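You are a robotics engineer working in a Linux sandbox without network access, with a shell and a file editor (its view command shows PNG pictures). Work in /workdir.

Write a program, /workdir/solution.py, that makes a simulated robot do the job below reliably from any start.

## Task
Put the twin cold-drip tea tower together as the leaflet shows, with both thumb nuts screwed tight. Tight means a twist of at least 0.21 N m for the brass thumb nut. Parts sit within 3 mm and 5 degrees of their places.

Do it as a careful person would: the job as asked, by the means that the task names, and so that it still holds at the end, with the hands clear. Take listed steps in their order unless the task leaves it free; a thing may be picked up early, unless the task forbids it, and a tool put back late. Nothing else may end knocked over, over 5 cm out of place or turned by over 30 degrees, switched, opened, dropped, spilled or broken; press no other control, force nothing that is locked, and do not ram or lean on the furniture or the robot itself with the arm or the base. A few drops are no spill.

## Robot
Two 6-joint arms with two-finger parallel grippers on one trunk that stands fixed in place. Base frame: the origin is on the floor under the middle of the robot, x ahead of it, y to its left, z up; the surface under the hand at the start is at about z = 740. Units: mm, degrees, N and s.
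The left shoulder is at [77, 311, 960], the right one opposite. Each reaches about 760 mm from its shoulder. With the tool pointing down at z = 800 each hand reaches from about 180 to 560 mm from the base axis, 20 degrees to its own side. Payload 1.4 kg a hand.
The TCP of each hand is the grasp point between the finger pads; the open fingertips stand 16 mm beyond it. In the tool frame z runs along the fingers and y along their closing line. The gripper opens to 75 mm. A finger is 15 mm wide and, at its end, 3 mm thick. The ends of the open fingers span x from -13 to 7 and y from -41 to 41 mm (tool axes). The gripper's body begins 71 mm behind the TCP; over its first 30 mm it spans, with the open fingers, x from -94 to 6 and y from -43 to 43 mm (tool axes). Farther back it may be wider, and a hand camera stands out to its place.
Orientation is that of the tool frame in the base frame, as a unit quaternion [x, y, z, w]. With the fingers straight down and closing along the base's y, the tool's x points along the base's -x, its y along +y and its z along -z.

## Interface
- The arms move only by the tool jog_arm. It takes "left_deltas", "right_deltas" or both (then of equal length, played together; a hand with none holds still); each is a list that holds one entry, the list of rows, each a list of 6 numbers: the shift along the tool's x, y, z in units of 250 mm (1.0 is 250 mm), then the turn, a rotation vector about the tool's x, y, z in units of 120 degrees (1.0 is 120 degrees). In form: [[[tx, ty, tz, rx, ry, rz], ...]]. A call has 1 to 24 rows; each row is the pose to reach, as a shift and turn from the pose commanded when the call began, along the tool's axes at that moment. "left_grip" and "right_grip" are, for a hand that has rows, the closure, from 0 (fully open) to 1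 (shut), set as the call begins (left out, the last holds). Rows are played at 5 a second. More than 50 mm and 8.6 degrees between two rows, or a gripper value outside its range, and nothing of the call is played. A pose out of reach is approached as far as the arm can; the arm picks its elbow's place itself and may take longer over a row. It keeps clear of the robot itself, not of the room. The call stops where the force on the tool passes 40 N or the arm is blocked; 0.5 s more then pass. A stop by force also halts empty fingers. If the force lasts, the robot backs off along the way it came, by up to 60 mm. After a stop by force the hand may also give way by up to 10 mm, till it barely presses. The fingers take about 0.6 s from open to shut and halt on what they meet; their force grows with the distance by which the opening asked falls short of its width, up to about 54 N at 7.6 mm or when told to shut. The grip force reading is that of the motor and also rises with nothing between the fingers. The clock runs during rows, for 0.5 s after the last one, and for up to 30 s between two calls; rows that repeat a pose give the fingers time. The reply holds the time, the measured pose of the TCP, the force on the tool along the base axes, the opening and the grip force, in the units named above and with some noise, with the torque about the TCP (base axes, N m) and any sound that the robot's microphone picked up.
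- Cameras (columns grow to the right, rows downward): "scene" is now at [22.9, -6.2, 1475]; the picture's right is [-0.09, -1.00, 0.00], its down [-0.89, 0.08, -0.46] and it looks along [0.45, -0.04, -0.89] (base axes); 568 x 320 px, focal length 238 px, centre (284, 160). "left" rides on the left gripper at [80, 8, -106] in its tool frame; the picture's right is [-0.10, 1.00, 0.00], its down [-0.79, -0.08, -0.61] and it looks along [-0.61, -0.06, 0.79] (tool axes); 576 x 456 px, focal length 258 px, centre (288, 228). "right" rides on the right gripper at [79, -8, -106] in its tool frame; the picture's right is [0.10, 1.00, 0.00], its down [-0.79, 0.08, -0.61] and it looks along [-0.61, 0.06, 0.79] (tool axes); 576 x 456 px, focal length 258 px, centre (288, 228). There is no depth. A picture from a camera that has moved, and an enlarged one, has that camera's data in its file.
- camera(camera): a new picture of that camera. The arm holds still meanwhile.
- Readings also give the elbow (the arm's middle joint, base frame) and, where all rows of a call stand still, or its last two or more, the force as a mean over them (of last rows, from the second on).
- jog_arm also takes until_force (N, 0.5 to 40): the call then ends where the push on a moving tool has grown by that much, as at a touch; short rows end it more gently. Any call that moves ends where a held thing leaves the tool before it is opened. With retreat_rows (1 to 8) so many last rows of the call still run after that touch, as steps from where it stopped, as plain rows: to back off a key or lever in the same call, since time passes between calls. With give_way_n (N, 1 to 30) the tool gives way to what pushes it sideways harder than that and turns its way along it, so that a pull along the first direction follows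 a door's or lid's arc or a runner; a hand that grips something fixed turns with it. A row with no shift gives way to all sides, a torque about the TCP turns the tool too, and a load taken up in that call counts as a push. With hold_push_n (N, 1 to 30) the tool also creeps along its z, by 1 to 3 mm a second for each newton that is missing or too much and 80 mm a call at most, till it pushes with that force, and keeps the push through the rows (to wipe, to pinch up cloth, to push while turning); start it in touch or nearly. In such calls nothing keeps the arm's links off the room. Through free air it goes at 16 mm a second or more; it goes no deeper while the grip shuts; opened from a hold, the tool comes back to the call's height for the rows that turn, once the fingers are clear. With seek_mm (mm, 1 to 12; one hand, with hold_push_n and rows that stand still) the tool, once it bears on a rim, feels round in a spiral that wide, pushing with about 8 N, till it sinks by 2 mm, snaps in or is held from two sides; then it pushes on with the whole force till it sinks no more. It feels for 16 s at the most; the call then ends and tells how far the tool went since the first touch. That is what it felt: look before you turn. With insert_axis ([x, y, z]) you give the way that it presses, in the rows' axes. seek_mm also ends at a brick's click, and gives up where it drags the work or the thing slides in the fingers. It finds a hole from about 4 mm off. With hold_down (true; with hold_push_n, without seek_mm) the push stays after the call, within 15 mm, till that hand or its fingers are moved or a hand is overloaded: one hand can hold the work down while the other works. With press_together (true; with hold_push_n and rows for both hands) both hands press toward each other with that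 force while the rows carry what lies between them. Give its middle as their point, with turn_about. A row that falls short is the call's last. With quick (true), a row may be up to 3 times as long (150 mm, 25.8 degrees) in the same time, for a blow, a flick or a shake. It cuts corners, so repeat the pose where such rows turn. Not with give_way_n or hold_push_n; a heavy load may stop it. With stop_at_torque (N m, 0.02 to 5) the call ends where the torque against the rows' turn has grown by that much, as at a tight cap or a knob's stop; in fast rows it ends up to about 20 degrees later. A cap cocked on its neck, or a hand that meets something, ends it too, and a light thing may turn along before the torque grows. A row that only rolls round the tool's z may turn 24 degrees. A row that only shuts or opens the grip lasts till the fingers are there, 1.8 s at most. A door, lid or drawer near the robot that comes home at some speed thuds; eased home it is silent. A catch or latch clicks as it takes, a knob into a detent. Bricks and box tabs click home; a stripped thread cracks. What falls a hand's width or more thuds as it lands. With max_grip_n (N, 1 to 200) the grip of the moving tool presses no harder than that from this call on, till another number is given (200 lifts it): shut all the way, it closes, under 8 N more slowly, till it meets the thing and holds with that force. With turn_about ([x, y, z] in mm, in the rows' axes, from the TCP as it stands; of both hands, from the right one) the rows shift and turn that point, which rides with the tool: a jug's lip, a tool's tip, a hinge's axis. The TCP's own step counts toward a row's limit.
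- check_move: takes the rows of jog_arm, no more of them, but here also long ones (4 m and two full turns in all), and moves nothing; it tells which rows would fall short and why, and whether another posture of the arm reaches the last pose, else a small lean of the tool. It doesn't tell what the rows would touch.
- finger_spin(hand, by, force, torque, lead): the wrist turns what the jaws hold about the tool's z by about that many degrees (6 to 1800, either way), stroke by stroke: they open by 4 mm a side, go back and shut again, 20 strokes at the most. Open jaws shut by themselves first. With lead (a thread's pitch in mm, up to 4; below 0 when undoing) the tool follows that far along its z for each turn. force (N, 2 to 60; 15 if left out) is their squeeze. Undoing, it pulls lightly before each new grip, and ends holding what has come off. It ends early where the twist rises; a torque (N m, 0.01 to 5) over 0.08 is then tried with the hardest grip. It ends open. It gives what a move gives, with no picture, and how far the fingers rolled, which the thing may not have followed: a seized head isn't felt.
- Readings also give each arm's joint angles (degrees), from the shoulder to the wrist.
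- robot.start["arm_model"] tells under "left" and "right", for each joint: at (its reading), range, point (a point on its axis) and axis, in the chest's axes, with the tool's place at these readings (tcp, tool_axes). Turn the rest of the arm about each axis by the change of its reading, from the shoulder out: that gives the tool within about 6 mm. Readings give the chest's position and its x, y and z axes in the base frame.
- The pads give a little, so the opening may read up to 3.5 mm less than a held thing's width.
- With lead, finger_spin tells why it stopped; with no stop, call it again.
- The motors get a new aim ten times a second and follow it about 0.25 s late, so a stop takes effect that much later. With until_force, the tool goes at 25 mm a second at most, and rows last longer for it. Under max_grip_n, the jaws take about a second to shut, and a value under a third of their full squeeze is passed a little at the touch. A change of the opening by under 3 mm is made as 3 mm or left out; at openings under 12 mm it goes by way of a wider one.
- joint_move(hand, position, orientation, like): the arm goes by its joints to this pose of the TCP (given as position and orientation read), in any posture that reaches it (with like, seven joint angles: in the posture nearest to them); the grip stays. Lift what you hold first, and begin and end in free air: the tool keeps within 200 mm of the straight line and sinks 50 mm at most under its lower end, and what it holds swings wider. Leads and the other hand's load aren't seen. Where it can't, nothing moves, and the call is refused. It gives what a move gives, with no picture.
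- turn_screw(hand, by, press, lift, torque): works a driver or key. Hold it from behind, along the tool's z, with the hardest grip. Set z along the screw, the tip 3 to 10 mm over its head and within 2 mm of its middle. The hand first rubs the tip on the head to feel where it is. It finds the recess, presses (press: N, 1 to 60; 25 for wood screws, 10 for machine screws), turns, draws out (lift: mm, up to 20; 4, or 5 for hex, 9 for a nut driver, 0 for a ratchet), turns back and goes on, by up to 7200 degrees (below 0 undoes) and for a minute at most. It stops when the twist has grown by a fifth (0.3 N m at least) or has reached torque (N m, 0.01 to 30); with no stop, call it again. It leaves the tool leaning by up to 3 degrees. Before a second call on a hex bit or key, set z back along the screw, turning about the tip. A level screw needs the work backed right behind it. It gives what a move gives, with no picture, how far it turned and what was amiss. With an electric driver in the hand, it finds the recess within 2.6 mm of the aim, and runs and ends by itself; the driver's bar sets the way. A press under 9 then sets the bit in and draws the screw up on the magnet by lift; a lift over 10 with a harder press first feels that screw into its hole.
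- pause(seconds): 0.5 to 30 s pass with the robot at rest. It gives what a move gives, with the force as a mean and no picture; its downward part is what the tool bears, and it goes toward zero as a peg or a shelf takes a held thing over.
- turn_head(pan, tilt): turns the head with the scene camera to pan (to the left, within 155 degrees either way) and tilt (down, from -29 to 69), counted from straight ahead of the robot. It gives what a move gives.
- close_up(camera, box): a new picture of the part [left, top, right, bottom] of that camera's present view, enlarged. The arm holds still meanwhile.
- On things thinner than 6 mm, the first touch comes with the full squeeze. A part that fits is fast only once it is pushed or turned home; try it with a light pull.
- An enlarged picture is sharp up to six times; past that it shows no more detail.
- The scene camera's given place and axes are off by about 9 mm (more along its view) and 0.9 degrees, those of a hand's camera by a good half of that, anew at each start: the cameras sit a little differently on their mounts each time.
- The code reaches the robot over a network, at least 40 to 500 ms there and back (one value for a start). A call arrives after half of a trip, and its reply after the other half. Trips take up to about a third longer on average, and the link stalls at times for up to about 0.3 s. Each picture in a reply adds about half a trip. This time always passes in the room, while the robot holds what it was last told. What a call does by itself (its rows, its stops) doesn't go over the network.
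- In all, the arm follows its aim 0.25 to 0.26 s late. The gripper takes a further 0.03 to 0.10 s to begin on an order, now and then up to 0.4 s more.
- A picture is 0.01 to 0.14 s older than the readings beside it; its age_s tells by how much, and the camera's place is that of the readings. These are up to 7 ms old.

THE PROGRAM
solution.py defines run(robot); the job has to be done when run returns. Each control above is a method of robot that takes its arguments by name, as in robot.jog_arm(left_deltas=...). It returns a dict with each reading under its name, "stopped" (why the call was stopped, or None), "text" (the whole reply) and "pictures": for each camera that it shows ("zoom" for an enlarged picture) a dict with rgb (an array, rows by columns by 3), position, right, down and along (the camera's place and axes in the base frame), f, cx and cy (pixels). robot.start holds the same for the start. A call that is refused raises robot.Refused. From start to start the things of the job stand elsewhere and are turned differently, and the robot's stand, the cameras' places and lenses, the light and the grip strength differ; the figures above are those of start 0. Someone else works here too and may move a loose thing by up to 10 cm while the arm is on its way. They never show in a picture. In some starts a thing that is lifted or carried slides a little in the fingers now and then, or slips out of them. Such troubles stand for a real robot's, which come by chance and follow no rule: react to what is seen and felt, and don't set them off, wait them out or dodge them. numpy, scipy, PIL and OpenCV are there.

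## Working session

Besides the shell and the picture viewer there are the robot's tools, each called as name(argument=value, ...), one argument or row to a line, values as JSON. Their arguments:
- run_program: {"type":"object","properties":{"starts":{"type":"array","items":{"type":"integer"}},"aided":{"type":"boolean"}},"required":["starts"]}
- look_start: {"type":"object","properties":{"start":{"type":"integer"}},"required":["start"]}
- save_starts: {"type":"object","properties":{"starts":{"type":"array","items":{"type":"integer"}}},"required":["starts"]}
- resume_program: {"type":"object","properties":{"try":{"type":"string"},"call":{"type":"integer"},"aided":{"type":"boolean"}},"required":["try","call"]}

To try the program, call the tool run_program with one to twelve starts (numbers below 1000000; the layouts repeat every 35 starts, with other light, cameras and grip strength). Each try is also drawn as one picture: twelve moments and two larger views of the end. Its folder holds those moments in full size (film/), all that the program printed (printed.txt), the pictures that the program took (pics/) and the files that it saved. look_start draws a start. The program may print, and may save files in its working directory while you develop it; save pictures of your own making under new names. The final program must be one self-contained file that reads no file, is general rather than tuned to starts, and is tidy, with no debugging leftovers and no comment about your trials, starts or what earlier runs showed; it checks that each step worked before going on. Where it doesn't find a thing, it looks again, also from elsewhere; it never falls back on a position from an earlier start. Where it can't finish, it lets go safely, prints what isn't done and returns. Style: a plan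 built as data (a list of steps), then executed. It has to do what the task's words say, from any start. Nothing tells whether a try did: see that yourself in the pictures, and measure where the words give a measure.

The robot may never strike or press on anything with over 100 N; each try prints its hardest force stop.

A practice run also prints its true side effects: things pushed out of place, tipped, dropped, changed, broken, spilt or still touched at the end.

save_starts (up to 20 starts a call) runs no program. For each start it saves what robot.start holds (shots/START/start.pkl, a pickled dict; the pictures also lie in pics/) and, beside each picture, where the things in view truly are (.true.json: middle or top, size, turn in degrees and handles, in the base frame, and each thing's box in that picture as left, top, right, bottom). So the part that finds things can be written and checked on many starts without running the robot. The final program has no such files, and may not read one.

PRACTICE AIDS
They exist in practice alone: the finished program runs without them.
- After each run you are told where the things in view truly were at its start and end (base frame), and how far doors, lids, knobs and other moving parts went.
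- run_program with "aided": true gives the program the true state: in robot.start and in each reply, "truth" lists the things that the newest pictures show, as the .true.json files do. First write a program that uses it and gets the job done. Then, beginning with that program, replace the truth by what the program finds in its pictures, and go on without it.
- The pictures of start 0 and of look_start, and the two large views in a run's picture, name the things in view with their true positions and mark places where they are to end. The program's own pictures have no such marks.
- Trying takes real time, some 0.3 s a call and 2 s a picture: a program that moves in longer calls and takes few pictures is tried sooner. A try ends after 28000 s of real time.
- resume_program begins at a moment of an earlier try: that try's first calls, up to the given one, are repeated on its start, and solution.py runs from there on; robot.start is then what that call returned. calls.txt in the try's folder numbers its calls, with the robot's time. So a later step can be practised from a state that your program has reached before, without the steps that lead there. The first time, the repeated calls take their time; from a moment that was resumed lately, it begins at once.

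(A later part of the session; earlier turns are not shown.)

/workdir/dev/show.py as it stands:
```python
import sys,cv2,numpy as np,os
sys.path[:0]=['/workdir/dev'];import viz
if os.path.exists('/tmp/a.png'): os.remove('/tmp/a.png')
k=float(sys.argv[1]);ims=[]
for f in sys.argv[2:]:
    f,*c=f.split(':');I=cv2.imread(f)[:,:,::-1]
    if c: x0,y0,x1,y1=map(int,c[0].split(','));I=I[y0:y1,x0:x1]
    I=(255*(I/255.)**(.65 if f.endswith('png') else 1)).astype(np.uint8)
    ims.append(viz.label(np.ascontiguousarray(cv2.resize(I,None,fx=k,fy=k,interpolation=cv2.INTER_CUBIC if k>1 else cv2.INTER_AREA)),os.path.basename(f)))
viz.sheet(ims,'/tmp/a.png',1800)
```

```bash
cd /workdir; cat runs/027_start37/out.txt | cut -c1-200 | sed -n '140,400p' | grep -v locate | grep -v doubt | head -120; grep -i shelf runs/027_start37/truth.txt | head; ls runs/027_start37/v | head -80 | tr '\n' ' '
```

```text
  #202 searching {'flask': 1} [720 -20 760]
  #206 found flask [516.41 85.61 768.21] 84.10 0.96
  #208 grasp right 32.09 11.50 [296.97 -340.54 740.02] [75 42 6] 60.00 [-1.34 5.02 78] [387.31 10.3 757]
  #211 confirm fl:0.83/154 | fl:0.79/31
  #211 confirmed [0.54 0.89 0.04 -0.51 -0.25 -0]
  #215 at grasp [-0.31 0.38 0.36 0.15 -0.06 -0.01]
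  #216 shut [-2.3 0.59 1.23 -0.44 -0.68 -0.09] 40.60
  #218 tower 2 0.87 372 [0.1 0.39 0 0 0 0.01]
  #222 sight fl:0.66/136 TW:0.84/197 | fl:0.00/0 TW:0.00/1
  #229 sight fl:0.70/135 TW:0.82/181 | fl:0.00/0 TW:0.00/3
  #229 hover 1.52 5.04 [-0.32 1.48 10.04 0.01 0.01 -0.14]
  #234 sight fl:0.69/136 TW:0.82/182 | fl:0.00/0 TW:0.00/3
  #234 hover 0.58 5.78 [-0.53 -0.24 10.78 -0.58 0.1 -0.27]
  #235 lower -2.00 2.50 height 0.86 [-1.65 -0.2 0.86 -0.28 0.61 -0.47] [-0.5 -4 2.5]
  #237 sight fl:0.78/112 TW:0.82/172 | fl:0.00/0 TW:0.00/9
  #237 entered? [0.35 0.9] 5.00
  #237 home? 0.35 0.90
  #242 seated TW:0.96/153 fl:0.86/145 | TW:0.00/0 fl:0.00/0
  #242 seated 0.66 0.15 [-0.16 -0.64 0.15 -0.05 -0 0]
CK done 3 [#242 t500 real584 cpu89 655MB]
STEP 4 fit part: flask at 45 mm along, 17 mm up
  #242 grasp left 13.46 9.42 [516.54 46.32 764.16] [75 42 6] 70.00 [5.64 0 77.05] [595 475 740]
fit part: flask at 45 mm along, 17 mm up: the flask is not where it was
  #256 tower 2 0.86 496 [0.62 0.32 0 0 0 0.05]
  #256 found flask [386.72 -118.94 769.11] 89.91 1.14
fit part: flask at 45 mm along, 17 mm up: no hand can take the part to its place
  #262 tower 2 0.86 486 [0.62 0.17 0 0 0 -0.02]
fit part: flask at 45 mm along, 17 mm up: no hand can take the part to its place
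  #268 tower 2 0.87 486 [0.61 0.24 0 0 0 0.03]
fit part: flask at 45 mm along, 17 mm up: no hand can take the part to its place
  #274 tower 2 0.86 486 [0.61 0.31 0 0 0 0.05]
fit part: flask at 45 mm along, 17 mm up: no hand can take the part to its place
  #280 tower 2 0.86 486 [0.59 0.23 0 0 0 0.01]
fit part: flask at 45 mm along, 17 mm up: no hand can take the part to its place
  #286 tower 2 0.86 486 [0.61 0.22 0 0 0 0.03]
fit part: flask at 45 mm along, 17 mm up: no hand can take the part to its place
  #292 tower 2 0.86 486 [0.59 0.31 0 0 0 0.06]
fit part: flask at 45 mm along, 17 mm up: no hand can take the part to its place
GAVE UP
END [#293 t534 real711 cpu145 655MB]
#0 walnut shelf [192.0, 308.0, 758.0] -91.0 0
#0 walnut shelf [282.0, 306.0, 758.0] -91.0 0
0059_calibration.jpg 0059_calibration.pkl 0065_map.jpg 0065_map.pkl 0067_search.jpg 0067_search.pkl 0069_search.jpg 0069_search.pkl 0072_search.jpg 0072_search.pkl 0074_search.jpg 0074_search.pkl 0076_search.jpg 0076_search.pkl 0080_search.jpg 0080_search.pkl 0082_search.jpg 0082_search.pkl 0086_confirm.jpg 0086_confirm.pkl 0097_sight.jpg 0097_sight.pkl 0102_sight.jpg 0102_sight.pkl 0105_sight.jpg 0105_sight.pkl 0113_sight.jpg 0113_sight.pkl 0118_seated.jpg 0118_seated.pkl 0121_confirm.jpg 0121_confirm.pkl 0131_sight.jpg 0131_sight.pkl 0137_sight.jpg 0137_sight.pkl 0140_sight.jpg 0140_sight.pkl 0143_sight.jpg 0143_sight.pkl 0151_sight.jpg 0151_sight.pkl 0156_seated.jpg 0156_seated.pkl 0162_confirm.jpg 0162_confirm.pkl 0176_map.jpg 0176_map.pkl 0180_confirm.jpg 0180_confirm.pkl 0195_map.jpg 0195_map.pkl 0198_search.jpg 0198_search.pkl 0202_search.jpg 0202_search.pkl 0206_search.jpg 0206_search.pkl 0211_confirm.jpg 0211_confirm.pkl 0222_sight.jpg 0222_sight.pkl 0229_sight.jpg 0229_sight.pkl 0234_sight.jpg 0234_sight.pkl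 0237_sight.jpg 0237_sight.pkl 0242_seated.jpg 0242_seated.pkl 0256_map.jpg 0256_map.pkl 0262_map.jpg 0262_map.pkl 0268_map.jpg 0268_map.pkl 0274_map.jpg 0274_map.pkl 0280_map.jpg 0280_map.pkl 
```

```bash
cd /workdir; python3 dev/show.py 0.9 runs/027_start37/v/0065_map.jpg
```

```text
(no output)
```

View /tmp/a.png

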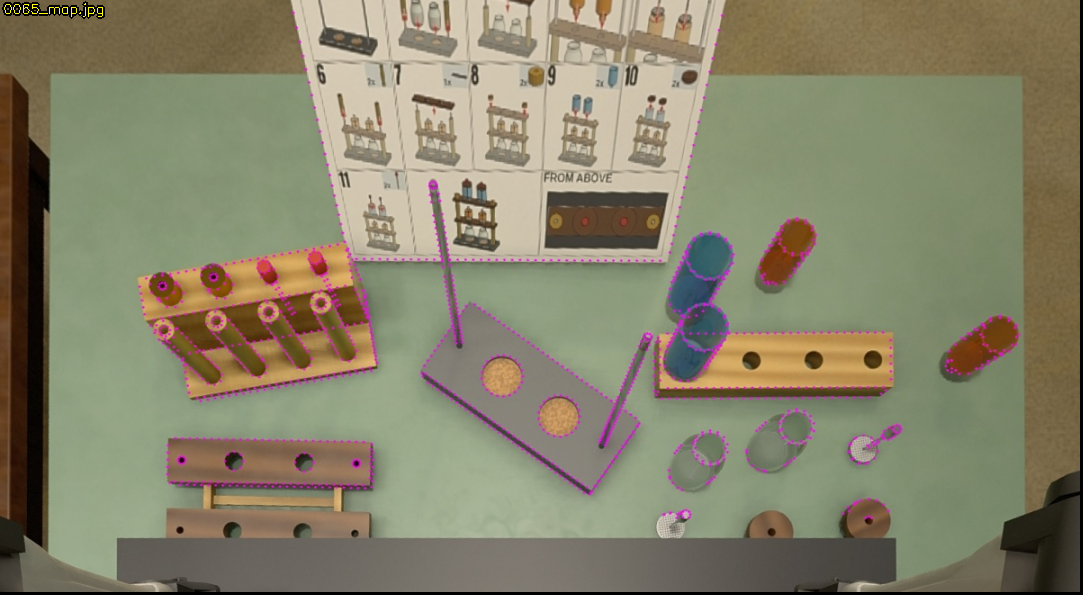

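```bash
cd /workdir; f(){ cut -c1-190 $1/out.txt | grep -v locate | grep -v doubt | grep -v ' tower 2 '; }; f runs/027_start46 | awk '/STEP 3/{p=1} p' | grep -v ' lower ' | head -90; head -22 runs/027_start46/out.txt | cut -c1-100
```

```text
STEP 3 fit part: flask at -45 mm along, 17 mm up
  #146 grasp right 29.50 12.00 [468.3 -302.84 740.06] [40 58 3] 0.00 [-0 -0 43] [474.36 -61.51 757]
  #151 confirm fl:0.87/164 | fl:0.80/56
  #151 confirmed [0.97 -1.11 0.41 -0.01 -0.41 0]
  #154 at grasp [0.13 0.56 0.1 -0.11 0.06 0.2]
  #155 shut [0.36 1.25 1.88 -0.11 0.06 0.2] 56.90
  #161 sight fl:0.83/173 TW:0.81/135 | fl:0.00/0 TW:0.82/259
  #165 sight fl:0.85/178 TW:0.77/111 | fl:0.00/0 TW:0.82/259
  #165 hover 0.98 4.68 [-0.9 0.38 9.68 0.16 -0.06 0.27]
  #168 sight fl:0.84/172 TW:0.84/90 | fl:0.00/0 TW:0.83/243
  #168 entered? [0.49 0.55] 5.00
  #168 home? 0.49 0.55
  #173 seated TW:0.90/79 fl:0.88/184 | TW:0.84/348 fl:0.79/16
  #173 seated 0.76 -0.47 [0.02 0.76 -0.47 -0.1 0.12 -0]
CK done 3 [#173 t327 real421 cpu58 569MB]
STEP 4 fit part: flask at 45 mm along, 17 mm up
  #173 grasp right 28.99 11.50 [593.28 -148.38 740.11] [40 58 3] 40.00 [-1.36 -1.36 42.3] [469.84 28.33 757]
  #177 confirm fl:0.60/160 | fl:0.76/145
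  #177 confirmed [5.27 66.71 -0.3 -0.72 -0.54 -0.01]
fit part: flask at 45 mm along, 17 mm up: the flask has moved
  #187 grasp right 29.30 12.00 [598.55 -81.67 740.15] [75 42 6] 60.00 [-1.34 -5.02 78] [469.84 28.33 757]
  #191 confirm fl:0.72/198 | fl:0.78/145
  #191 confirmed [2.53 2.11 -0.32 0.62 -0.55 0]
  #195 at grasp [0.34 0.12 -0.69 -0.24 -0.22 0.11]
  #196 shut [-2.63 -1.86 -0.33 0.26 -0.49 -0.26] 40.80
  #202 sight fl:0.65/150 TW:0.80/199 | fl:0.74/22 TW:0.89/292
  #210 sight fl:0.70/150 TW:0.78/204 | fl:0.75/24 TW:0.90/292
  #210 hover 1.20 4.36 [-1.14 -0.38 9.36 0.41 0.26 -0.2]
  #218 sight fl:0.69/152 TW:0.79/201 | fl:0.76/24 TW:0.90/294
  #218 hover 1.79 5.56 [-1.67 -0.64 10.56 0.12 0.17 -0.09]
  #225 sight fl:0.67/150 TW:0.78/201 | fl:0.75/24 TW:0.90/292
  #225 hover 1.01 5.18 [-0.5 -0.88 10.18 -0.31 -0.22 -0.18]
  #228 sight fl:0.67/126 TW:0.81/187 | fl:0.78/17 TW:0.90/283
  #228 entered? [1.63 1.28] 5.00
  #228 home? 1.63 1.28
  #233 seated TW:0.85/195 fl:0.77/194 | TW:0.92/282 fl:0.88/43
  #233 seated 0.61 0.96 [0.26 -0.55 0.96 -0.66 -0.19 -0]
CK done 4 [#233 t440 real562 cpu69 569MB]
STEP 5 fit part: shelf at 0 mm along, 122 mm up
  #233 grasp left -1.69 2.74 [333.69 320.39 750.74] [9 56 6] 48.00 [60.54 0 13.01] [471.99 -16.8 862]
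  #238 confirm sh:0.98/108 | sh:0.91/180
  #238 confirmed [-0.3 -0.11 0.53 -0.35 0.06 -0.04]
  #242 at grasp [-0.22 -0.1 -0.49 -0.06 0 0.01]
  #243 shut [0.4 0.17 -0.34 -0.08 0.01 0.37] 55.60
  #249 sight sh:0.82/187 TW:0.00/0 | sh:0.90/156 TW:0.89/202
  #257 sight sh:0.86/187 TW:0.00/0 | sh:0.89/154 TW:0.94/202
  #257 hover 5.14 5.64 [-0.03 -4.08 145.73 0.08 0.97 -0.55]
  #265 sight sh:0.87/189 TW:0.00/0 | sh:0.90/150 TW:0.92/196
  #265 hover 1.27 8.17 [-0.06 -1.1 148.11 0.07 1.05 0.09]
fit part: shelf at 0 mm along, 122 mm up: a move is out of the left arm's reach
fit part: shelf at 0 mm along, 122 mm up: there is no place to put the shelf down
fit part: shelf at 0 mm along, 122 mm up: there is no place to put the shelf down
fit part: shelf at 0 mm along, 122 mm up: there is no place to put the shelf down
fit part: shelf at 0 mm along, 122 mm up: there is no place to put the shelf down
fit part: shelf at 0 mm along, 122 mm up: there is no place to put the shelf down
fit part: shelf at 0 mm along, 122 mm up: there is no place to put the shelf down
fit part: shelf at 0 mm along, 122 mm up: there is no place to put the shelf down
GAVE UP
Traceback (most recent call last):
  File "solution.py", line 2168, in run
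    print('GAVE UP');free_hands(rig,PLAN[k]);break
                     ~~~~~~~~~~^^^^^^^^^^^^^
  File "solution.py", line 2050, in free_hands
    set_aside(rig, hand)
    ~~~~~~~~~^^^^^^^^^^^
  File "solution.py", line 1739, in set_aside
    raise Trouble(f"there is no place to put the {part.kind} down")
<run_path>.Trouble: there is no place to put the shelf down

END [#273 t526 real673 cpu80 569MB]
STEP 0 survey: table
  #15 found leaflet [790.63 -48.34 872.5] 0.00 2.06
  #15 found base [471.86 -25.91 872] 0.00 1.42
  #57 calibration ba:0.80/380 | ba:0.82/352 | ba:0.81/404 | ba:0.75/374 | ba:0.83/368 | ba:0.85/426 
  #66 tower 2 0.81 380 [-0.05 -0.14 0 0 0 -0.03]
  #66 found leaflet [790.1 -38.11 872.5] 0.00 2.09
  #66 found caddy [535.76 267.67 780] 0.00 1.56
  #66 found rack [569.79 -352.28 754] 0.00 1.89
  #66 found shelf [333.71 320.36 756.74] 0.33 1.94
  #66 found shelf [423.77 314.39 756.31] 0.40 1.81
  #66 found tank [744.47 -340.7 786.01] 0.39 1.60
  #66 found tank [616.08 42.65 786.61] 0.44 1.51
  #66 found chamber [452.51 -410.02 775.11] 0.25 1.68
  #66 found chamber [655.9 -496.36 775.16] 0.28 1.48
  #66 found lid [338.41 -470.42 749.47] 0.18 1.86
  #66 found lid [460.95 -569.34 749.49] 0.23 1.71
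  #66 found filter [361.16 -371.15 773.28] 0.25 1.60
  #66 found filter [310.62 -233.64 773.24] 0.15 1.50
  #66 found flask [468.74 -303.28 779.56] 0.91 1.78
  #66 found flask [593.97 -148.64 779.6] 1.07 1.40
CK done 0 [#66 t115 real138 cpu30 569MB]
STEP 1 fit part: spacer at -112 mm along, 22 mm up
```

```bash
cd /workdir; f(){ cut -c1-190 $1/out.txt | grep -v locate | grep -v doubt | grep -v ' tower 2 '; }; f runs/027_start59 | grep -v ' lower ' | grep -v ' sight ' | grep -v 'home?' | grep -v 'entered?' | head -130; cat runs/027_start59/truth.txt | awk '$1!="#0"' | head -40
```

```text
STEP 0 survey: table
  #16 found leaflet [701.58 -48.66 872.5] 0.00 2.00
  #16 found base [428.78 -34.68 872] 0.00 1.37
  #60 calibration ba:0.79/389 | ba:0.81/396 | ba:0.84/478 | ba:0.80/357 | ba:0.85/355 | ba:0.89/408 | ba:0.79/440 | ba:0.83/417 | ba:0.82/434 | ba:0.83/340 | ba:0.81/396 | ba:0.80/423 | ba:0
  #69 found leaflet [705.06 -49.28 872.5] 0.00 2.01
  #69 found caddy [280.15 663.96 780] 0.00 1.61
  #69 found rack [463.47 -353.81 754] 0.00 1.92
  #69 found shelf [327.11 289.39 756.58] 0.50 1.88
  #69 found shelf [239.29 269.49 757.18] 0.16 1.75
  #69 found tank [567.67 -346.22 786.64] 0.66 1.44
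  #69 found tank [569.36 -246.4 768.3] 79.95 1.37
  #69 found chamber [535.48 -562.17 774.14] 0.34 1.52
  #69 found chamber [216.55 -185.46 775.04] 0.71 1.48
  #69 found lid [379.47 -318.88 749.47] 0.13 1.93
  #69 found lid [290.46 -535.43 749.44] 0.08 1.71
  #69 found filter [259.62 -300.72 773.28] 1.15 1.56
  #69 found filter [313.59 -436.75 773.29] 0.89 1.51
  #69 found flask [210.16 -413.06 779.55] 0.46 1.60
  #69 found flask [246.67 53.53 779.51] 0.07 1.51
CK done 0 [#69 t114 real132 cpu30 606MB]
STEP 1 fit part: spacer at -112 mm along, 22 mm up
  #69 grasp left 12.91 5.10 [370.5 692.89 748] [86 24 0] 60.00 [0 0 86] [443.84 -149.8 762]
  #72 confirm sp:0.64/69 | sp:0.00/0
  #72 confirmed [-20.59 -4.76 -0.56 0.12 0.03 0]
fit part: spacer at -112 mm along, 22 mm up: the spacer has moved
  #82 grasp left 15.23 5.11 [250.51 694.31 748] [86 24 0] 60.00 [0 0 86] [443.84 -149.8 762]
  #85 confirm sp:0.55/72 | sp:0.00/0
  #85 confirmed [-6.1 2.1 -0.48 0.19 -0.29 -0]
  #88 at grasp [-1.3 -0.56 -0.2 0.08 -0.2 -0.13]
  #89 shut [-1.22 -1.45 0.65 0.23 -0.13 -0.03] 0.00
fit part: spacer at -112 mm along, 22 mm up: the fingers missed the spacer
  #101 found spacer [460.31 262.47 790.02] 0.28 1.74
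  #101 grasp left 17.82 5.11 [391.15 697.4 747.44] [86 24 0] 60.00 [0 0 86] [443.84 -149.8 762]
  #104 confirm sp:0.44/105 | sp:0.00/0
  #104 confirmed [-0.3 1.45 -0.35 0.65 0.25 -0]
  #109 at grasp [1.1 0.28 -0.16 -0.14 -0.22 0]
  #110 shut [0.97 -1.72 0.34 0.47 -0.12 -0.23] 0.00
fit part: spacer at -112 mm along, 22 mm up: the fingers missed the spacer
  #122 found spacer [469.88 202.72 790.03] 0.30 1.71
  #122 grasp right 22.68 5.09 [469.61 202.72 740.03] [86 24 0] 60.00 [0 0 86] [443.84 -149.8 762]
  #127 confirm sp:0.88/155 | sp:0.00/0
  #127 confirmed [-6.47 -6.2 0.67 -0.52 0.32 -0]
  #130 at grasp [-3.09 0.97 -1.35 -0.16 -0.24 -0.11]
  #131 shut [-1.15 0.09 -0.76 0.12 0.14 -0.48] 22.60
  #141 hover 0.88 4.39 [0.52 -0.71 246.39 -0.9 -0.35 0.04]
  #157 seated TW:0.69/91 sp:0.89/156 | TW:0.66/125 sp:0.91/38
  #157 seated 0.55 0.73 [-0.23 0.5 0.73 -0.56 0.1 0]
CK done 1 [#157 t276 real341 cpu64 606MB]
STEP 2 fit part: spacer at 112 mm along, 22 mm up
  #157 grasp left 14.09 5.12 [460.09 262.37 740.02] [86 24 0] 60.00 [0 0 86] [406.19 71.27 762]
  #161 confirm sp:0.83/151 | sp:0.88/64
  #161 confirmed [-3.74 -1.02 1.62 0.11 0.31 0]
  #165 at grasp [0.19 -1.42 0.17 0.18 -0.08 -0.02]
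  #166 shut [-0.54 0.58 0.61 0.14 0.08 -0.1] 22.60
  #176 hover 1.65 5.40 [1.52 -0.63 247.4 0.14 -0.11 0.12]
  #179 hover 0.72 4.90 [0.67 -0.27 246.9 0.07 -0.1 -0.15]
  #195 seated TW:0.78/360 sp:0.97/155 | TW:0.68/213 sp:0.91/101
  #195 seated 0.62 0.55 [0.23 0.58 0.55 0.06 -0.03 -0]
CK done 2 [#195 t342 real433 cpu73 606MB]
STEP 3 fit part: flask at -45 mm along, 17 mm up
  #195 grasp left 30.03 12.00 [246.62 53.52 740.01] [40 58 3] 40.00 [0.5 1.86 42.3] [432.33 -83.96 757]
  #198 confirm fl:0.83/206 | fl:0.78/132
  #198 confirmed [-0.85 -1.82 -0.05 -0.5 0.53 -0]
  #202 at grasp [0.72 0.47 0.34 0.12 0.19 -0.27]
  #203 shut [0.82 0.66 0.4 -0.04 0.38 -0.31] 56.90
  #216 hover 0.54 4.62 [0.21 -0.5 9.62 -0.18 0.32 -0.01]
  #224 seated TW:0.89/141 fl:0.89/200 | TW:0.82/260 fl:0.85/17
  #224 seated 0.58 0.40 [0.43 0.39 0.4 -0.16 0.54 -0]
CK done 3 [#224 t389 real497 cpu79 606MB]
STEP 4 fit part: flask at 45 mm along, 17 mm up
  #224 grasp right 23.40 10.21 [210.02 -412.78 740.05] [40 58 3] 10.00 [-0.5 -0.13 42.95] [417.55 4.77 757]
  #229 confirm fl:0.79/176 | fl:0.84/56
  #229 confirmed [0.06 -1.01 0.44 -0.48 -0.03 -0]
  #232 at grasp [0.94 0.15 0.08 0.09 0.23 0.02]
  #233 shut [0.98 0.21 1.28 -0.01 0.1 0.03] 56.90
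  #247 hover 0.69 5.81 [-0.68 0.08 10.81 0.05 0.04 -0.09]
  #255 seated TW:0.86/111 fl:0.93/195 | TW:0.86/411 fl:0.85/92
  #255 seated 0.78 0.32 [0.36 0.69 0.32 -0.28 0.16 0]
CK done 4 [#255 t448 real574 cpu88 606MB]
STEP 5 fit part: shelf at 0 mm along, 122 mm up
  #255 grasp left 18.24 11.50 [327.05 289.39 750.58] [9 56 6] 48.00 [-75.54 0 13.01] [424.99 -39.52 862]
  #261 confirm sh:0.97/139 | sh:0.94/188
  #261 confirmed [-0.08 0 1.16 -0.37 0.09 -0.04]
  #265 at grasp [-0.13 0.03 -3.96 -0.17 0.03 -0.95]
  #266 shut [0.26 -1.34 -3.19 0.12 0.16 -1.26] 55.40
  #279 hover 0.56 2.65 [0.14 -0.41 144.42 0 0.12 0.07]
  #297 seated TW:0.99/124 sh:0.93/111 | TW:0.87/376 sh:0.90/227
  #297 seated 0.95 0.39 [-0.66 -0.18 0.38 0.14 0 0.26]
CK done 5 [#297 t527 real678 cpu98 606MB]
STEP 6 fit part: chamber at -45 mm along, 114 mm up
  #297 grasp left 29.20 12.00 [216.42 -185.03 739.04] [60 46 0] 60.00 [0 0 60] [432.69 -84.54 854]
  #300 confirm ch:0.84/301 | ch:0.77/181
  #300 confirmed [0.7 -0.5 0.13 -0.53 -0.14 -0]
  #303 at grasp [0.73 -1.8 0.54 0.01 0.01 -0.37]
  #304 shut [0.93 -1.11 0.81 -0.11 -0.09 -0.17] 44.10
   STOP 307 jog_arm stopped in row 7 (left hand): the held thing left the tool; the commanded pose is now the measured one
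   TEXT 307 ['stopped in row 7 (left hand): the held thing left the tool; the commanded pose is now the measured one']
fit part: chamber at -45 mm along, 114 mm up: stopped in row 7 (left hand): the held thing left the tool; the commanded pose is now the measured one
  #321 found chamber [194.23 -135.36 768.34] 55.64 1.22
  #321 grasp right 30.70 12.00 [535.51 -562.38 738.14] [60 46 0] 50.00 [0 0 60] [432.69 -84.54 854]
  #324 confirm ch:0.77/295 | ch:0.69/73
  #324 confirmed [-1.91 1.05 1.33 0.63 0.26 0]
  #328 at grasp [-1.37 -1.75 0.13 0.33 -0.19 0.06]
  #329 shut [-2.13 -0.64 0.6 0.26 -0.27 0.08] 45.20
  #339 hover 0.60 4.49 [-0.6 0.01 24.49 0.06 0.13 -0.05]
  #350 seated TW:0.89/327 ch:0.86/251 | TW:0.91/59 ch:0.00/0
  #350 seated 1.54 0.54 [-0.75 -1.35 0.54 0.2 0.07 -0]
CK done 6 [#350 t613 real794 cpu114 606MB]
STEP 7 fit part: chamber at 45 mm along, 114 mm up
fit part: chamber at 45 mm along, 114 mm up: no hand can take the part to its place
fit part: chamber at 45 mm along, 114 mm up: no hand can take the part to its place
fit part: chamber at 45 mm along, 114 mm up: no hand can take the part to its place
fit part: chamber at 45 mm along, 114 mm up: no hand can take the part to its place
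fit part: chamber at 45 mm along, 114 mm up: no hand can take the part to its place
fit part: chamber at 45 mm along, 114 mm up: no hand can take the part to its place
fit part: chamber at 45 mm along, 114 mm up: no hand can take the part to its place
fit part: chamber at 45 mm along, 114 mm up: no hand can take the part to its place
GAVE UP
END [#416 t626 real913 cpu171 606MB]
#7 walnut lid [297.0, -535.0, 749.0] -135.0 0
#132 bamboo spacer [464.0, 199.0, 834.0] -80.0 1
#134 bamboo spacer [447.0, -146.0, 1073.0] -86.0 1
#137 bamboo spacer [446.0, -149.0, 1056.0] -86.0 1
#138 bamboo spacer [447.0, -149.0, 1058.0] -86.0 0
#142 bamboo spacer [448.0, -149.0, 1051.0] -86.0 0
#145 bamboo spacer [447.0, -149.0, 1036.0] -86.0 1
#146 bamboo spacer [447.0, -149.0, 990.0] -86.0 0
#147 bamboo spacer [447.0, -149.0, 939.0] -86.0 0
#148 bamboo spacer [447.0, -149.0, 888.0] -86.0 1
#149 bamboo spacer [447.0, -149.0, 838.0] -86.0 1
#150 bamboo spacer [447.0, -149.0, 812.0] -86.0 1
#167 bamboo spacer [455.0, 262.0, 845.0] -80.0 1
#169 bamboo spacer [406.0, 74.0, 1075.0] -115.0 0
#172 bamboo spacer [408.0, 73.0, 1056.0] -115.0 1
#173 bamboo spacer [410.0, 74.0, 1058.0] -116.0 1
#174 bamboo spacer [408.0, 73.0, 1059.0] -115.0 1
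#180 bamboo spacer [408.0, 72.0, 1048.0] -115.0 0
#183 bamboo spacer [408.0, 71.0, 1033.0] -115.0 0
#184 bamboo spacer [407.0, 71.0, 986.0] -115.0 0
#185 bamboo spacer [407.0, 71.0, 937.0] -115.0 0
#186 bamboo spacer [408.0, 71.0, 886.0] -115.0 0
#187 bamboo spacer [407.0, 71.0, 837.0] -115.0 0
#188 bamboo spacer [408.0, 71.0, 813.0] -115.0 0
#204 glass flask [244.0, 56.0, 813.0] -46.0 1
#206 glass flask [428.0, -81.0, 815.0] 8.0 2
#209 glass flask [432.0, -77.0, 801.0] 9.0 1
#210 glass flask [435.0, -80.0, 806.0] 9.0 1
#211 glass flask [436.0, -81.0, 805.0] 8.0 1
#216 glass flask [434.0, -81.0, 805.0] 9.0 0
#217 glass flask [434.0, -82.0, 797.0] 9.0 0
#233 glass flask [216.0, -411.0, 779.0] 18.0 0
#234 glass flask [213.0, -411.0, 816.0] 18.0 0
#236 glass flask [420.0, 1.0, 832.0] -42.0 1
#237 glass flask [419.0, 4.0, 819.0] -44.0 1
#240 glass flask [418.0, 4.0, 803.0] -44.0 1
#243 glass flask [419.0, 4.0, 805.0] -44.0 1
#244 glass flask [420.0, 4.0, 807.0] -44.0 0
#248 glass flask [418.0, 6.0, 797.0] -44.0 1
#266 walnut shelf [325.0, 287.0, 758.0] -77.0 0
```

```bash
cd /workdir; python3 dev/show.py 0.75 runs/027_start59/v/0069_map.jpg; grep -E '#(30[0-9]|31[0-9]|32[0-9])' runs/027_start59/truth.txt; grep '^#0' runs/027_start59/truth.txt
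```

```text
#305 amber leaf chamber [217.0, -183.0, 809.0] -119.0 1
#307 amber leaf chamber [198.0, -137.0, 767.0] -140.0 56
#0 slate tower base [427.0, -39.0, 872.0] -80.0 0
#0 walnut shelf [239.0, 268.0, 758.0] -77.0 0
#0 walnut shelf [326.0, 289.0, 758.0] -77.0 0
#0 bamboo spacer [435.0, 379.0, 798.0] -80.0 0
#0 bamboo spacer [455.0, 261.0, 798.0] -80.0 0
#0 glass flask [248.0, 52.0, 779.0] -46.0 0
#0 amber leaf chamber [221.0, -187.0, 776.0] -119.0 0
#0 steel filter [320.0, -436.0, 774.0] 144.0 0
#0 blue water tank [572.0, -243.0, 771.0] -50.0 80
#0 drip needle [514.0, 271.0, 790.0] -80.0 0
#0 bamboo spacer [445.0, 320.0, 798.0] -80.0 0
#0 bamboo spacer [465.0, 201.0, 798.0] -80.0 0
#0 glass flask [217.0, -415.0, 779.0] 17.0 0
#0 amber leaf chamber [542.0, -558.0, 776.0] 106.0 0
#0 steel filter [264.0, -301.0, 774.0] 167.0 0
#0 blue water tank [574.0, -344.0, 786.0] 173.0 0
```

View /tmp/a.png

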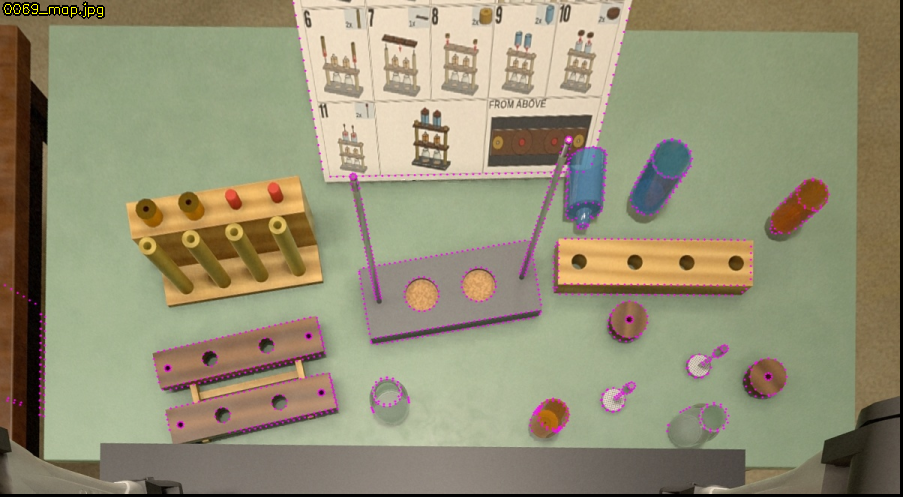

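```bash
cd /workdir; f(){ cut -c1-170 $1/out.txt | grep -v locate | grep -v doubt | grep -v ' tower 2 '; }; f runs/027_start70 | grep -v ' lower ' | grep -v ' sight ' | grep -v 'home?' | grep -v 'entered?' | grep -v 'confirm ' | grep -v 'at grasp' | grep -v 'seated TW' | grep -v TEXT | awk '/STEP 5/{p=1} /STEP 15/{p=0} p'
```

```text
STEP 5 fit part: shelf at 0 mm along, 122 mm up
  #204 grasp left 18.60 11.50 [318.51 272.41 754.15] [9 56 6] 48.00 [-75.54 0 13.01] [436.03 -2.19 862]
  #210 confirmed [0.12 -0.61 0.13 -0.32 0.06 -0.07]
  #215 shut [0.32 -1.86 -3.5 0.08 0.25 -1.29] 55.40
   STOP 216 jog_arm stopped in row 5 (left hand): the held thing left the tool; the commanded pose is now the measured one
fit part: shelf at 0 mm along, 122 mm up: stopped in row 5 (left hand): the held thing left the tool; the commanded pose is now the measured one
  #226 found shelf [315.82 269.78 759.65] 0.55 1.88
  #226 grasp left 17.76 11.50 [315.78 269.81 753.65] [14 56 6] 48.00 [-75.54 0 18.01] [436.03 -2.19 862]
  #230 confirmed [0.07 -0.34 0.46 -0.35 0.17 -0.11]
  #235 shut [0.2 -0.41 -0.29 -0.04 -0.02 -0.04] 55.20
  #248 hover 2.06 3.93 [0.06 1.93 145.91 0.25 0.01 0.07]
  #256 hover 0.94 7.45 [-0.27 -0.68 148.99 -0.01 0.24 0.11]
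  #264 hover 1.06 4.66 [0.04 -0.83 146.49 0.12 -0.09 0.12]
  #283 seated 0.45 0.71 [-0.34 0.25 0.59 0.09 0.06 0.02]
CK done 5 [#283 t685 real811 cpu86 684MB]
STEP 6 fit part: chamber at -45 mm along, 114 mm up
  #283 grasp right 29.43 12.00 [487.52 -513.66 739.62] [60 46 0] 50.00 [0 0 60] [471.08 -31.5 854]
  #288 confirmed [-2.95 1.53 1.94 -0.06 0.11 0]
  #294 shut [-1.06 1.45 -0.62 -0.41 0.01 -0.09] 44.80
  #304 hover 0.76 3.38 [-0.19 0.74 23.38 0.17 -0.07 -0.13]
  #315 seated 1.04 0.72 [0.1 -1.04 0.72 0.16 0.07 0]
CK done 6 [#315 t755 real890 cpu93 684MB]
STEP 7 fit part: chamber at 45 mm along, 114 mm up
  #315 grasp right 28.78 12.00 [660.41 -459.99 739.55] [60 46 0] 60.00 [0 0 60] [401.91 26.26 854]
  #319 confirmed [-2.79 0.3 1.58 -0.31 -0.19 -0]
  #324 shut [-1.58 1.53 1.5 0.11 0.34 -0.14] 45.00
  #337 hover 1.79 5.43 [1.69 -0.58 25.43 0.15 -0.41 0.23]
  #348 seated 1.47 0.74 [0.8 -1.23 0.74 0.43 -0.33 0]
CK done 7 [#348 t825 real995 cpu100 684MB]
STEP 8 fit part: filter at -45 mm along, 139 mm up
  #348 grasp right 27.11 11.64 [356.59 -234.03 738.6] [60 13 13] 30.00 [-3.25 -5.63 71.26] [471.42 -29.59 879]
  #351 confirmed [-1.25 0.75 0.56 -0.67 -0.93 -0.01]
  #355 shut [2.32 1.03 0.62 0.07 0.49 -0.33] 11.70
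  #368 hover 1.14 3.29 [0.9 -0.7 50.29 0.06 -0.2 0.22]
  #374 hover 0.84 5.61 [0.84 0.05 52.61 -0.27 -0.13 0.26]
  #395 seated 2.49 0.54 [1 -2.28 0.54 0.65 0.22 0]
CK done 8 [#395 t917 real1179 cpu113 684MB]
STEP 9 fit part: filter at 45 mm along, 139 mm up
  #395 grasp left 28.09 12.00 [260.81 -206.72 738.59] [60 13 13] 20.00 [-1.15 4.29 72.22] [401.77 28.02 879]
  #400 confirmed [-1.24 1.66 0.33 0.5 0.01 0]
  #405 shut [0.33 1.32 -0.29 0.18 0.23 0.01] 0.00
fit part: filter at 45 mm along, 139 mm up: the fingers missed the filter
  #415 found filter [260.07 -275.81 773.28] 0.85 1.51
  #415 grasp right 26.88 10.62 [259.74 -275.42 738.58] [60 13 13] 50.00 [-2.58 -9.62 68.36] [401.77 28.02 879]
  #419 confirmed [-1.66 2.03 1.01 -0.56 -0.45 -0]
  #424 shut [0.08 -0.34 0.02 -0.1 0.39 -0.46] 11.70
  #437 hover 0.60 2.65 [0.43 0.41 49.65 0.59 -0.04 0.19]
  #458 seated 2.54 0.91 [0.76 -2.42 0.91 0.53 0.24 0]
CK done 9 [#458 t1054 real1407 cpu131 684MB]
STEP 10 fit part: spacer at -112 mm along, 134 mm up
  #458 grasp left 12.34 4.83 [453.72 298.57 748] [86 24 0] 60.00 [0 0 86] [522.48 -73.34 874]
  #462 confirmed [-2.07 -0.35 0.39 -0.2 0.36 0]
  #467 shut [-1.84 -0.51 0.63 0.05 -0.1 -0.18] 22.80
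  #478 hover 1.18 3.79 [0.35 -1.13 133.79 -0.33 -0.11 0.14]
  #493 seated 0.14 0.24 [-0.06 -0.12 0.24 0.18 -0.47 0]
CK done 10 [#493 t1137 real1565 cpu141 684MB]
STEP 11 fit part: spacer at 112 mm along, 134 mm up
  #493 grasp left 14.85 5.32 [445.55 358.01 748] [86 24 0] 30.00 [0 0 86] [350.22 69.41 874]
  #496 confirmed [-1 0.44 0.24 -0.38 -0.05 0]
  #500 shut [-3.59 -0.35 0.44 -0.05 -0.48 0.1] 22.10
  #510 hover 0.73 6.08 [-0.26 -0.68 136.08 -0.07 -0.02 0.16]
  #524 seated 0.37 1.18 [-0.27 0.26 1.18 0.03 -0.36 -0]
CK done 11 [#524 t1203 real1676 cpu151 684MB]
STEP 12 fit part: shelf at 0 mm along, 234 mm up
  #524 grasp left 4.06 5.63 [228.78 264.68 754.14] [9 56 6] 40.00 [-76.14 0 13.6] [436.77 -2.36 974]
  #527 confirmed [-2.35 -0.83 0.82 -0.62 0.27 0.04]
  #532 shut [-5.83 2.03 -0.73 0.01 -1.25 0.39] 55.30
  #543 hover 0.97 5.21 [-0.85 0.45 34.86 0.01 0.18 0.01]
  #551 hover 4.13 11.20 [-0.16 -3.57 36.18 -0.25 2.57 -0.28]
fit part: shelf at 0 mm along, 234 mm up: a move is out of the left arm's reach
  #559 put down [0.2 0.17 1.13 0.08 0.24 -0.01]
  #569 grasp left 17.90 8.08 [319.76 474.89 740] [14 56 6] 52.00 [4.73 -0 17.69] [436.7 -2.44 974]
  #572 confirmed [1.06 0.5 2.45 -0.12 -0.3 -0.02]
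  #577 shut [1.04 -1.03 -0.97 0.08 0.1 -0.45] 55.20
  #591 hover 0.81 5.98 [0.68 0.1 35.95 -0.03 -0.02 0.17]
  #612 seated 1.04 1.08 [-0.95 0.09 0.71 -0.04 -0.19 0.17]
CK done 12 [#612 t1407 real2082 cpu169 684MB]
STEP 13 fit part: nut at -112 mm along, 254 mm up
  #612 grasp left 24.99 10.81 [504.99 366.19 820] [13.5 30 6] 80.00 [-2.95 -5.12 14.54] [522.7 -74.18 993.5]
  #615 confirmed [-0.62 -0.72 0.65 -0.36 -0.08 0]
  #620 shut [-0.46 -0.69 0.07 0.36 -0.37 0.21] 29.00
  #633 hover 2.82 3.95 [-0.1 -2.82 14.45 0.07 -0.4 0.37]
  #641 hover 1.97 5.33 [0.53 -1.9 15.83 -0.14 0.07 0.04]
  #648 hover 0.94 3.47 [0.44 -0.83 13.97 -0.03 0.12 -0.06]
  #670 seated 0.45 0.53 [-0.24 -0.38 0.53 0 0 0]
CK done 13 [#670 t1534 real2378 cpu179 684MB]
STEP 14 fit part: nut at 112 mm along, 254 mm up
  #670 grasp left 25.76 10.81 [513.16 306.75 820] [13.5 30 6] 80.00 [-4.18 -4.18 14.54] [350.25 69.16 993.5]
  #673 confirmed [-0.49 -0.68 0.58 -0.41 0.09 0]
  #677 shut [-1.75 0.97 0.9 0.32 -0.2 0.57] 28.40
  #690 hover 1.28 5.12 [-0.7 -1.07 15.62 -0.17 -0.09 -0.04]
  #697 hover 1.08 4.49 [0.38 -1.01 14.99 0.13 -0.25 -0.22]
  #701 hover 0.60 5.42 [0.13 0.59 15.92 -0.11 -0.19 -0.21]
  #712 seated 0.20 1.26 [-0.17 -0.11 1.26 0 0 -0]
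CK done 14 [#712 t1621 real2563 cpu190 684MB]
```

```bash
cd /workdir; f(){ cut -c1-170 $1/out.txt | grep -v locate | grep -v doubt | grep -v ' tower 2 '; }; f runs/027_start70 | grep -v 'confirm ' | grep -v 'at grasp' | grep -v TEXT | awk '/STEP 15/{p=1} /STEP 16/{p=0} p' | grep -v gauge | cut -c1-110 | awk 'NR<14||NR>32'; f runs/027_start70 | grep -v 'confirm ' | grep -v 'at grasp' | grep -v TEXT | awk '/STEP 17/{p=1} p' | head -75
```

```text
STEP 15 screw tight: nut at -112 mm along, 246 mm up
  #712 stroke plan right 110 50.00
  #718 nut height 8.12 1
  #720 stroke 12 False [0.05 -0.02 0.08] [-5.9 -7.9 -1.1] 29.50 -110.07
  #724 stroke 12 False [0.04 -0.03 0.07] [-6.2 -9.6 -2.6] 28.70 -110.34
  #728 stroke 12 False [0.17 -0.03 0.13] [-9.8 -12.5 -2.4] 29.60 -110.22
  #731 nut height 6.99 0
  #733 stroke 12 False [0.04 0.03 0.11] [-1.9 -4.4 -1.1] 29.50 -109.71
  #737 stroke 12 False [0.13 -0.03 0.12] [-9.2 -11.7 -7.4] 28.70 -109.99
  #741 stroke 12 False [0.01 -0.03 0.07] [-7.5 -9.3 -6.1] 29.40 -109.82
  #744 nut height 5.82 0
  #746 stroke 12 False [0.1 -0.01 0.07] [-4.6 -8.1 -5.7] 29.50 -109.46
  #750 stroke 12 False [0.03 -0.03 0.08] [-7.4 -9 -5.3] 28.80 -109.50
   STOP 815 jog_arm stopped in row 4 (right hand): the torque grew by the amount asked; the commanded pose is 
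  #815 stroke 200 True [0.01 0.12 0.11] [-1.4 0.1 -0.4] 28.50 -1.19
   STOP 820 jog_arm stopped in row 4 (right hand): the torque grew by the amount asked; the commanded pose is 
  #820 stroke 200 True [0.1 0 -0.03] [-3.3 -0.6 -2.5] 28.40 -1.46
  #824 nut end 0.57 [True, True]
CK done 15 [#825 t2017 real3681 cpu198 684MB]
STEP 17 fit part: tank at -45 mm along, 226 mm up
  #957 grasp right 30.40 12.00 [642.76 -367.4 741.9] [76 56 0] 40.00 [0 0 76] [472.26 -32.18 966]
  #962 confirmed [0.35 -0.87 -1.65 0.33 0 0]
  #969 shut [1.32 1.1 -0.81 0.06 0.19 -0.13] 55.10
  #975 sight ta:0.70/246 TW:0.79/121 sh:0.87/133 | ta:0.66/88 TW:0.72/175 sh:0.86/115
  #981 sight ta:0.66/251 TW:0.78/154 sh:0.88/131 | ta:0.56/92 TW:0.73/183 sh:0.87/109
  #981 hover 1.48 3.58 [-0.99 1.1 23.58 -0.75 0.79 -0.03]
  #982 lower 13 17.50 height 15.73 [0.59 -0.09 15.73 -0.48 0.52 -0] [-3.1 -1.5 -3.1]
  #984 sight ta:0.72/226 TW:0.79/189 sh:0.89/121 | ta:0.69/80 TW:0.74/190 sh:0.90/90
  #984 entered? [1.01 16.41] 20
  #984 home? 2.04 16.41
  #985 lower -3 4 height 1.76 [-0.98 -0.75 1.76 -0.31 0.67 0.03] [2.2 1.7 2.3]
  #987 sight ta:0.73/229 TW:0.77/315 sh:0.88/100 | ta:0.74/80 TW:0.77/170 sh:0.91/84
  #987 home? 1.75 1.44
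  #992 seated TW:0.83/305 ta:0.66/284 | TW:0.81/298 ta:0.71/133
  #992 seated 1.10 0.57 [-0.94 0.58 0.57 0.69 -0.15 -0]
CK done 17 [#992 t2551 real4542 cpu220 684MB]
STEP 18 fit part: tank at 45 mm along, 226 mm up
  #992 grasp right 28.19 12.00 [271.23 -361.87 770.97] [76 56 0] 80.00 [0 0 76] [402.95 25.96 966]
  #995 confirmed [-2.41 0.41 -0.75 0.83 1.95 0.07]
  #999 shut [0.09 -2.58 -0.12 0.05 -0.11 0.2] 54.50
  #1004 sight ta:0.48/263 TW:0.75/168 sh:0.83/70 | ta:0.59/38 TW:0.79/229 sh:0.92/63
  #1009 sight ta:0.51/263 TW:0.72/173 sh:0.92/66 | ta:0.61/35 TW:0.80/225 sh:0.91/60
  #1009 hover 0.88 2.95 [-0.55 -0.69 22.95 -0.1 -0.96 -0.3]
  #1010 lower 13 17.50 height 11.97 [-0.34 -0.07 11.97 0.28 -0.5 -0.55] [-0.3 -0.1 0.9]
  #1012 sight ta:0.59/222 TW:0.68/180 sh:0.85/73 | ta:0.61/32 TW:0.81/219 sh:0.93/54
  #1012 entered? [0.7 11.9] 20
  #1012 home? 0.73 11.90
  #1013 lower -3 4 height 0.70 [-0.88 -1.87 0.7 -0.55 -0.37 -0.53] [-0.1 -0.7 1.9]
  #1015 sight ta:0.55/244 TW:0.73/205 sh:0.91/132 | ta:0.52/33 TW:0.82/196 sh:0.92/54
  #1015 home? 2.19 1.35
  #1018 sight ta:0.56/244 TW:0.72/202 sh:0.92/134 | ta:0.40/34 TW:0.83/193 sh:0.91/52
  #1018 home? 1.55 1.42
  #1023 seated TW:0.83/274 ta:0.59/260 | TW:0.78/351 ta:0.68/193
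  #1023 seated 1.36 -0.22 [-1.22 -0.58 -0.22 0.88 -0.19 -0]
CK done 18 [#1023 t2613 real4640 cpu229 684MB]
STEP 19 fit part: lid at -45 mm along, 311 mm up
  #1023 grasp right 13.13 5.03 [266.1 -445.31 739.98] [18.5 57 6] 40.00 [1 3.73 23.1] [472.19 -32.19 1051]
  #1027 confirmed [-1.69 0.67 0.45 0.11 -0.01 -0]
  #1033 shut [-0.78 -0.29 0.9 0.13 -0.12 -0.02] 54.30
  #1039 sight li:0.69/94 TW:0.71/182 ta:0.61/231 | li:0.79/33 TW:0.70/193 ta:0.58/183
  #1046 sight li:0.69/100 TW:0.74/188 ta:0.64/214 | li:0.92/32 TW:0.69/225 ta:0.65/166
  #1046 hover 1.22 6.21 [-1.1 0.53 13.21 -0.11 0.18 -0.27]
  #1051 sight li:0.60/104 TW:0.73/181 ta:0.68/213 | li:0.83/31 TW:0.71/223 ta:0.62/163
  #1051 hover 0.83 4.15 [-0.42 0.72 11.15 0.99 -0.24 -0.12]
  #1052 lower 0 4.50 height 2.16 [-0.9 -0.45 2.16 -0.5 0.24 -0.22] [2.8 2 1.3]
  #1054 sight li:0.76/98 TW:0.72/142 ta:0.69/195 | li:0.86/31 TW:0.71/222 ta:0.76/135
  #1054 entered? [1 2.68] 7
  #1054 home? 2.52 2.68
  #1055 lower -3 4 height 2.46 [-1.37 -0.56 2.46 -1.05 0.47 -0.3] [-1.8 -1.4 -1.2]
  #1057 sight li:0.79/97 TW:0.75/145 ta:0.70/160 | li:0.87/31 TW:0.69/222 ta:0.74/115
  #1057 home? 1.83 3.04
  #1058 lower -3 4 height 3.04 [-1.12 -0.48 3.04 -1.14 0.68 -0.25] [0.5 -1 -0.8]
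  #1060 sight li:0.79/96 TW:0.75/148 ta:0.73/158 | li:0.88/31 TW:0.69/219 ta:0.64/115
  #1060 home? 1.33 2.96
  #1061 lower -3 4 height 2.86 [-1.24 -0.48 2.86 -1.11 0.67 -0.24] [-1.1 -0.4 -0.6]
  #1063 sight li:0.80/99 TW:0.73/144 ta:0.67/160 | li:0.89/31 TW:0.70/219 ta:0.63/115
  #1063 home? 1.36 2.77
  #1064 lower -3 4 height 2.77 [-1.2 -0.64 2.77 -1.08 0.65 -0.2] [-0.7 -0.2 -0.1]
  #1066 sight li:0.75/97 TW:0.71/145 ta:0.69/159 | li:0.87/31 TW:0.71/220 ta:0.75/117
  #1071 seated TW:0.69/263 li:0.90/125 | TW:0.70/420 li:0.83/56
  #1071 seated 1.22 0.36 [-1.09 -0.55 0.36 0.32 -0.46 -0]
CK done 19 [#1071 t2710 real4796 cpu241 684MB]
STEP 20 fit part: lid at 45 mm along, 311 mm up
  #1071 grasp right 13.48 5.22 [244.73 -355.28 740.02] [18.5 57 6] 40.00 [0 3.86 23.1] [404.57 26.94 1051]
  #1075 confirmed [-0.84 0.54 0.31 -0.19 -0.06 0]
  #1080 shut [0.9 -0.86 0.54 -0.11 -0.04 -0.03] 54.20
  #1086 sight li:0.72/99 TW:0.67/160 ta:0.64/234 | li:0.86/36 TW:0.75/182 ta:0.72/164
  #1094 sight li:0.70/94 TW:0.69/150 ta:0.59/243 | li:0.74/23 TW:0.83/133 ta:0.63/167
  #1094 hover 6.51 20.97 [-4 -5.13 27.97 -3.03 0.15 -0.23]
  #1102 sight li:0.75/91 TW:0.69/131 ta:0.59/220 | li:0.18/23 TW:0.82/122 ta:0.65/169
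  #1102 hover 9.31 20.15 [-3.84 -8.48 27.15 -0.17 -0.28 -0.15]
fit part: lid at 45 mm along, 311 mm up: the right arm fell short
  #1116 put down [-1.72 -0.69 0.45 -0.39 0.1 -0.01]
  #1126 grasp right 18.64 6.92 [319.74 -176.83 740] [18.5 57 6] 50.00 [1.19 4.44 22.36] [404.65 27.42 1051]
```

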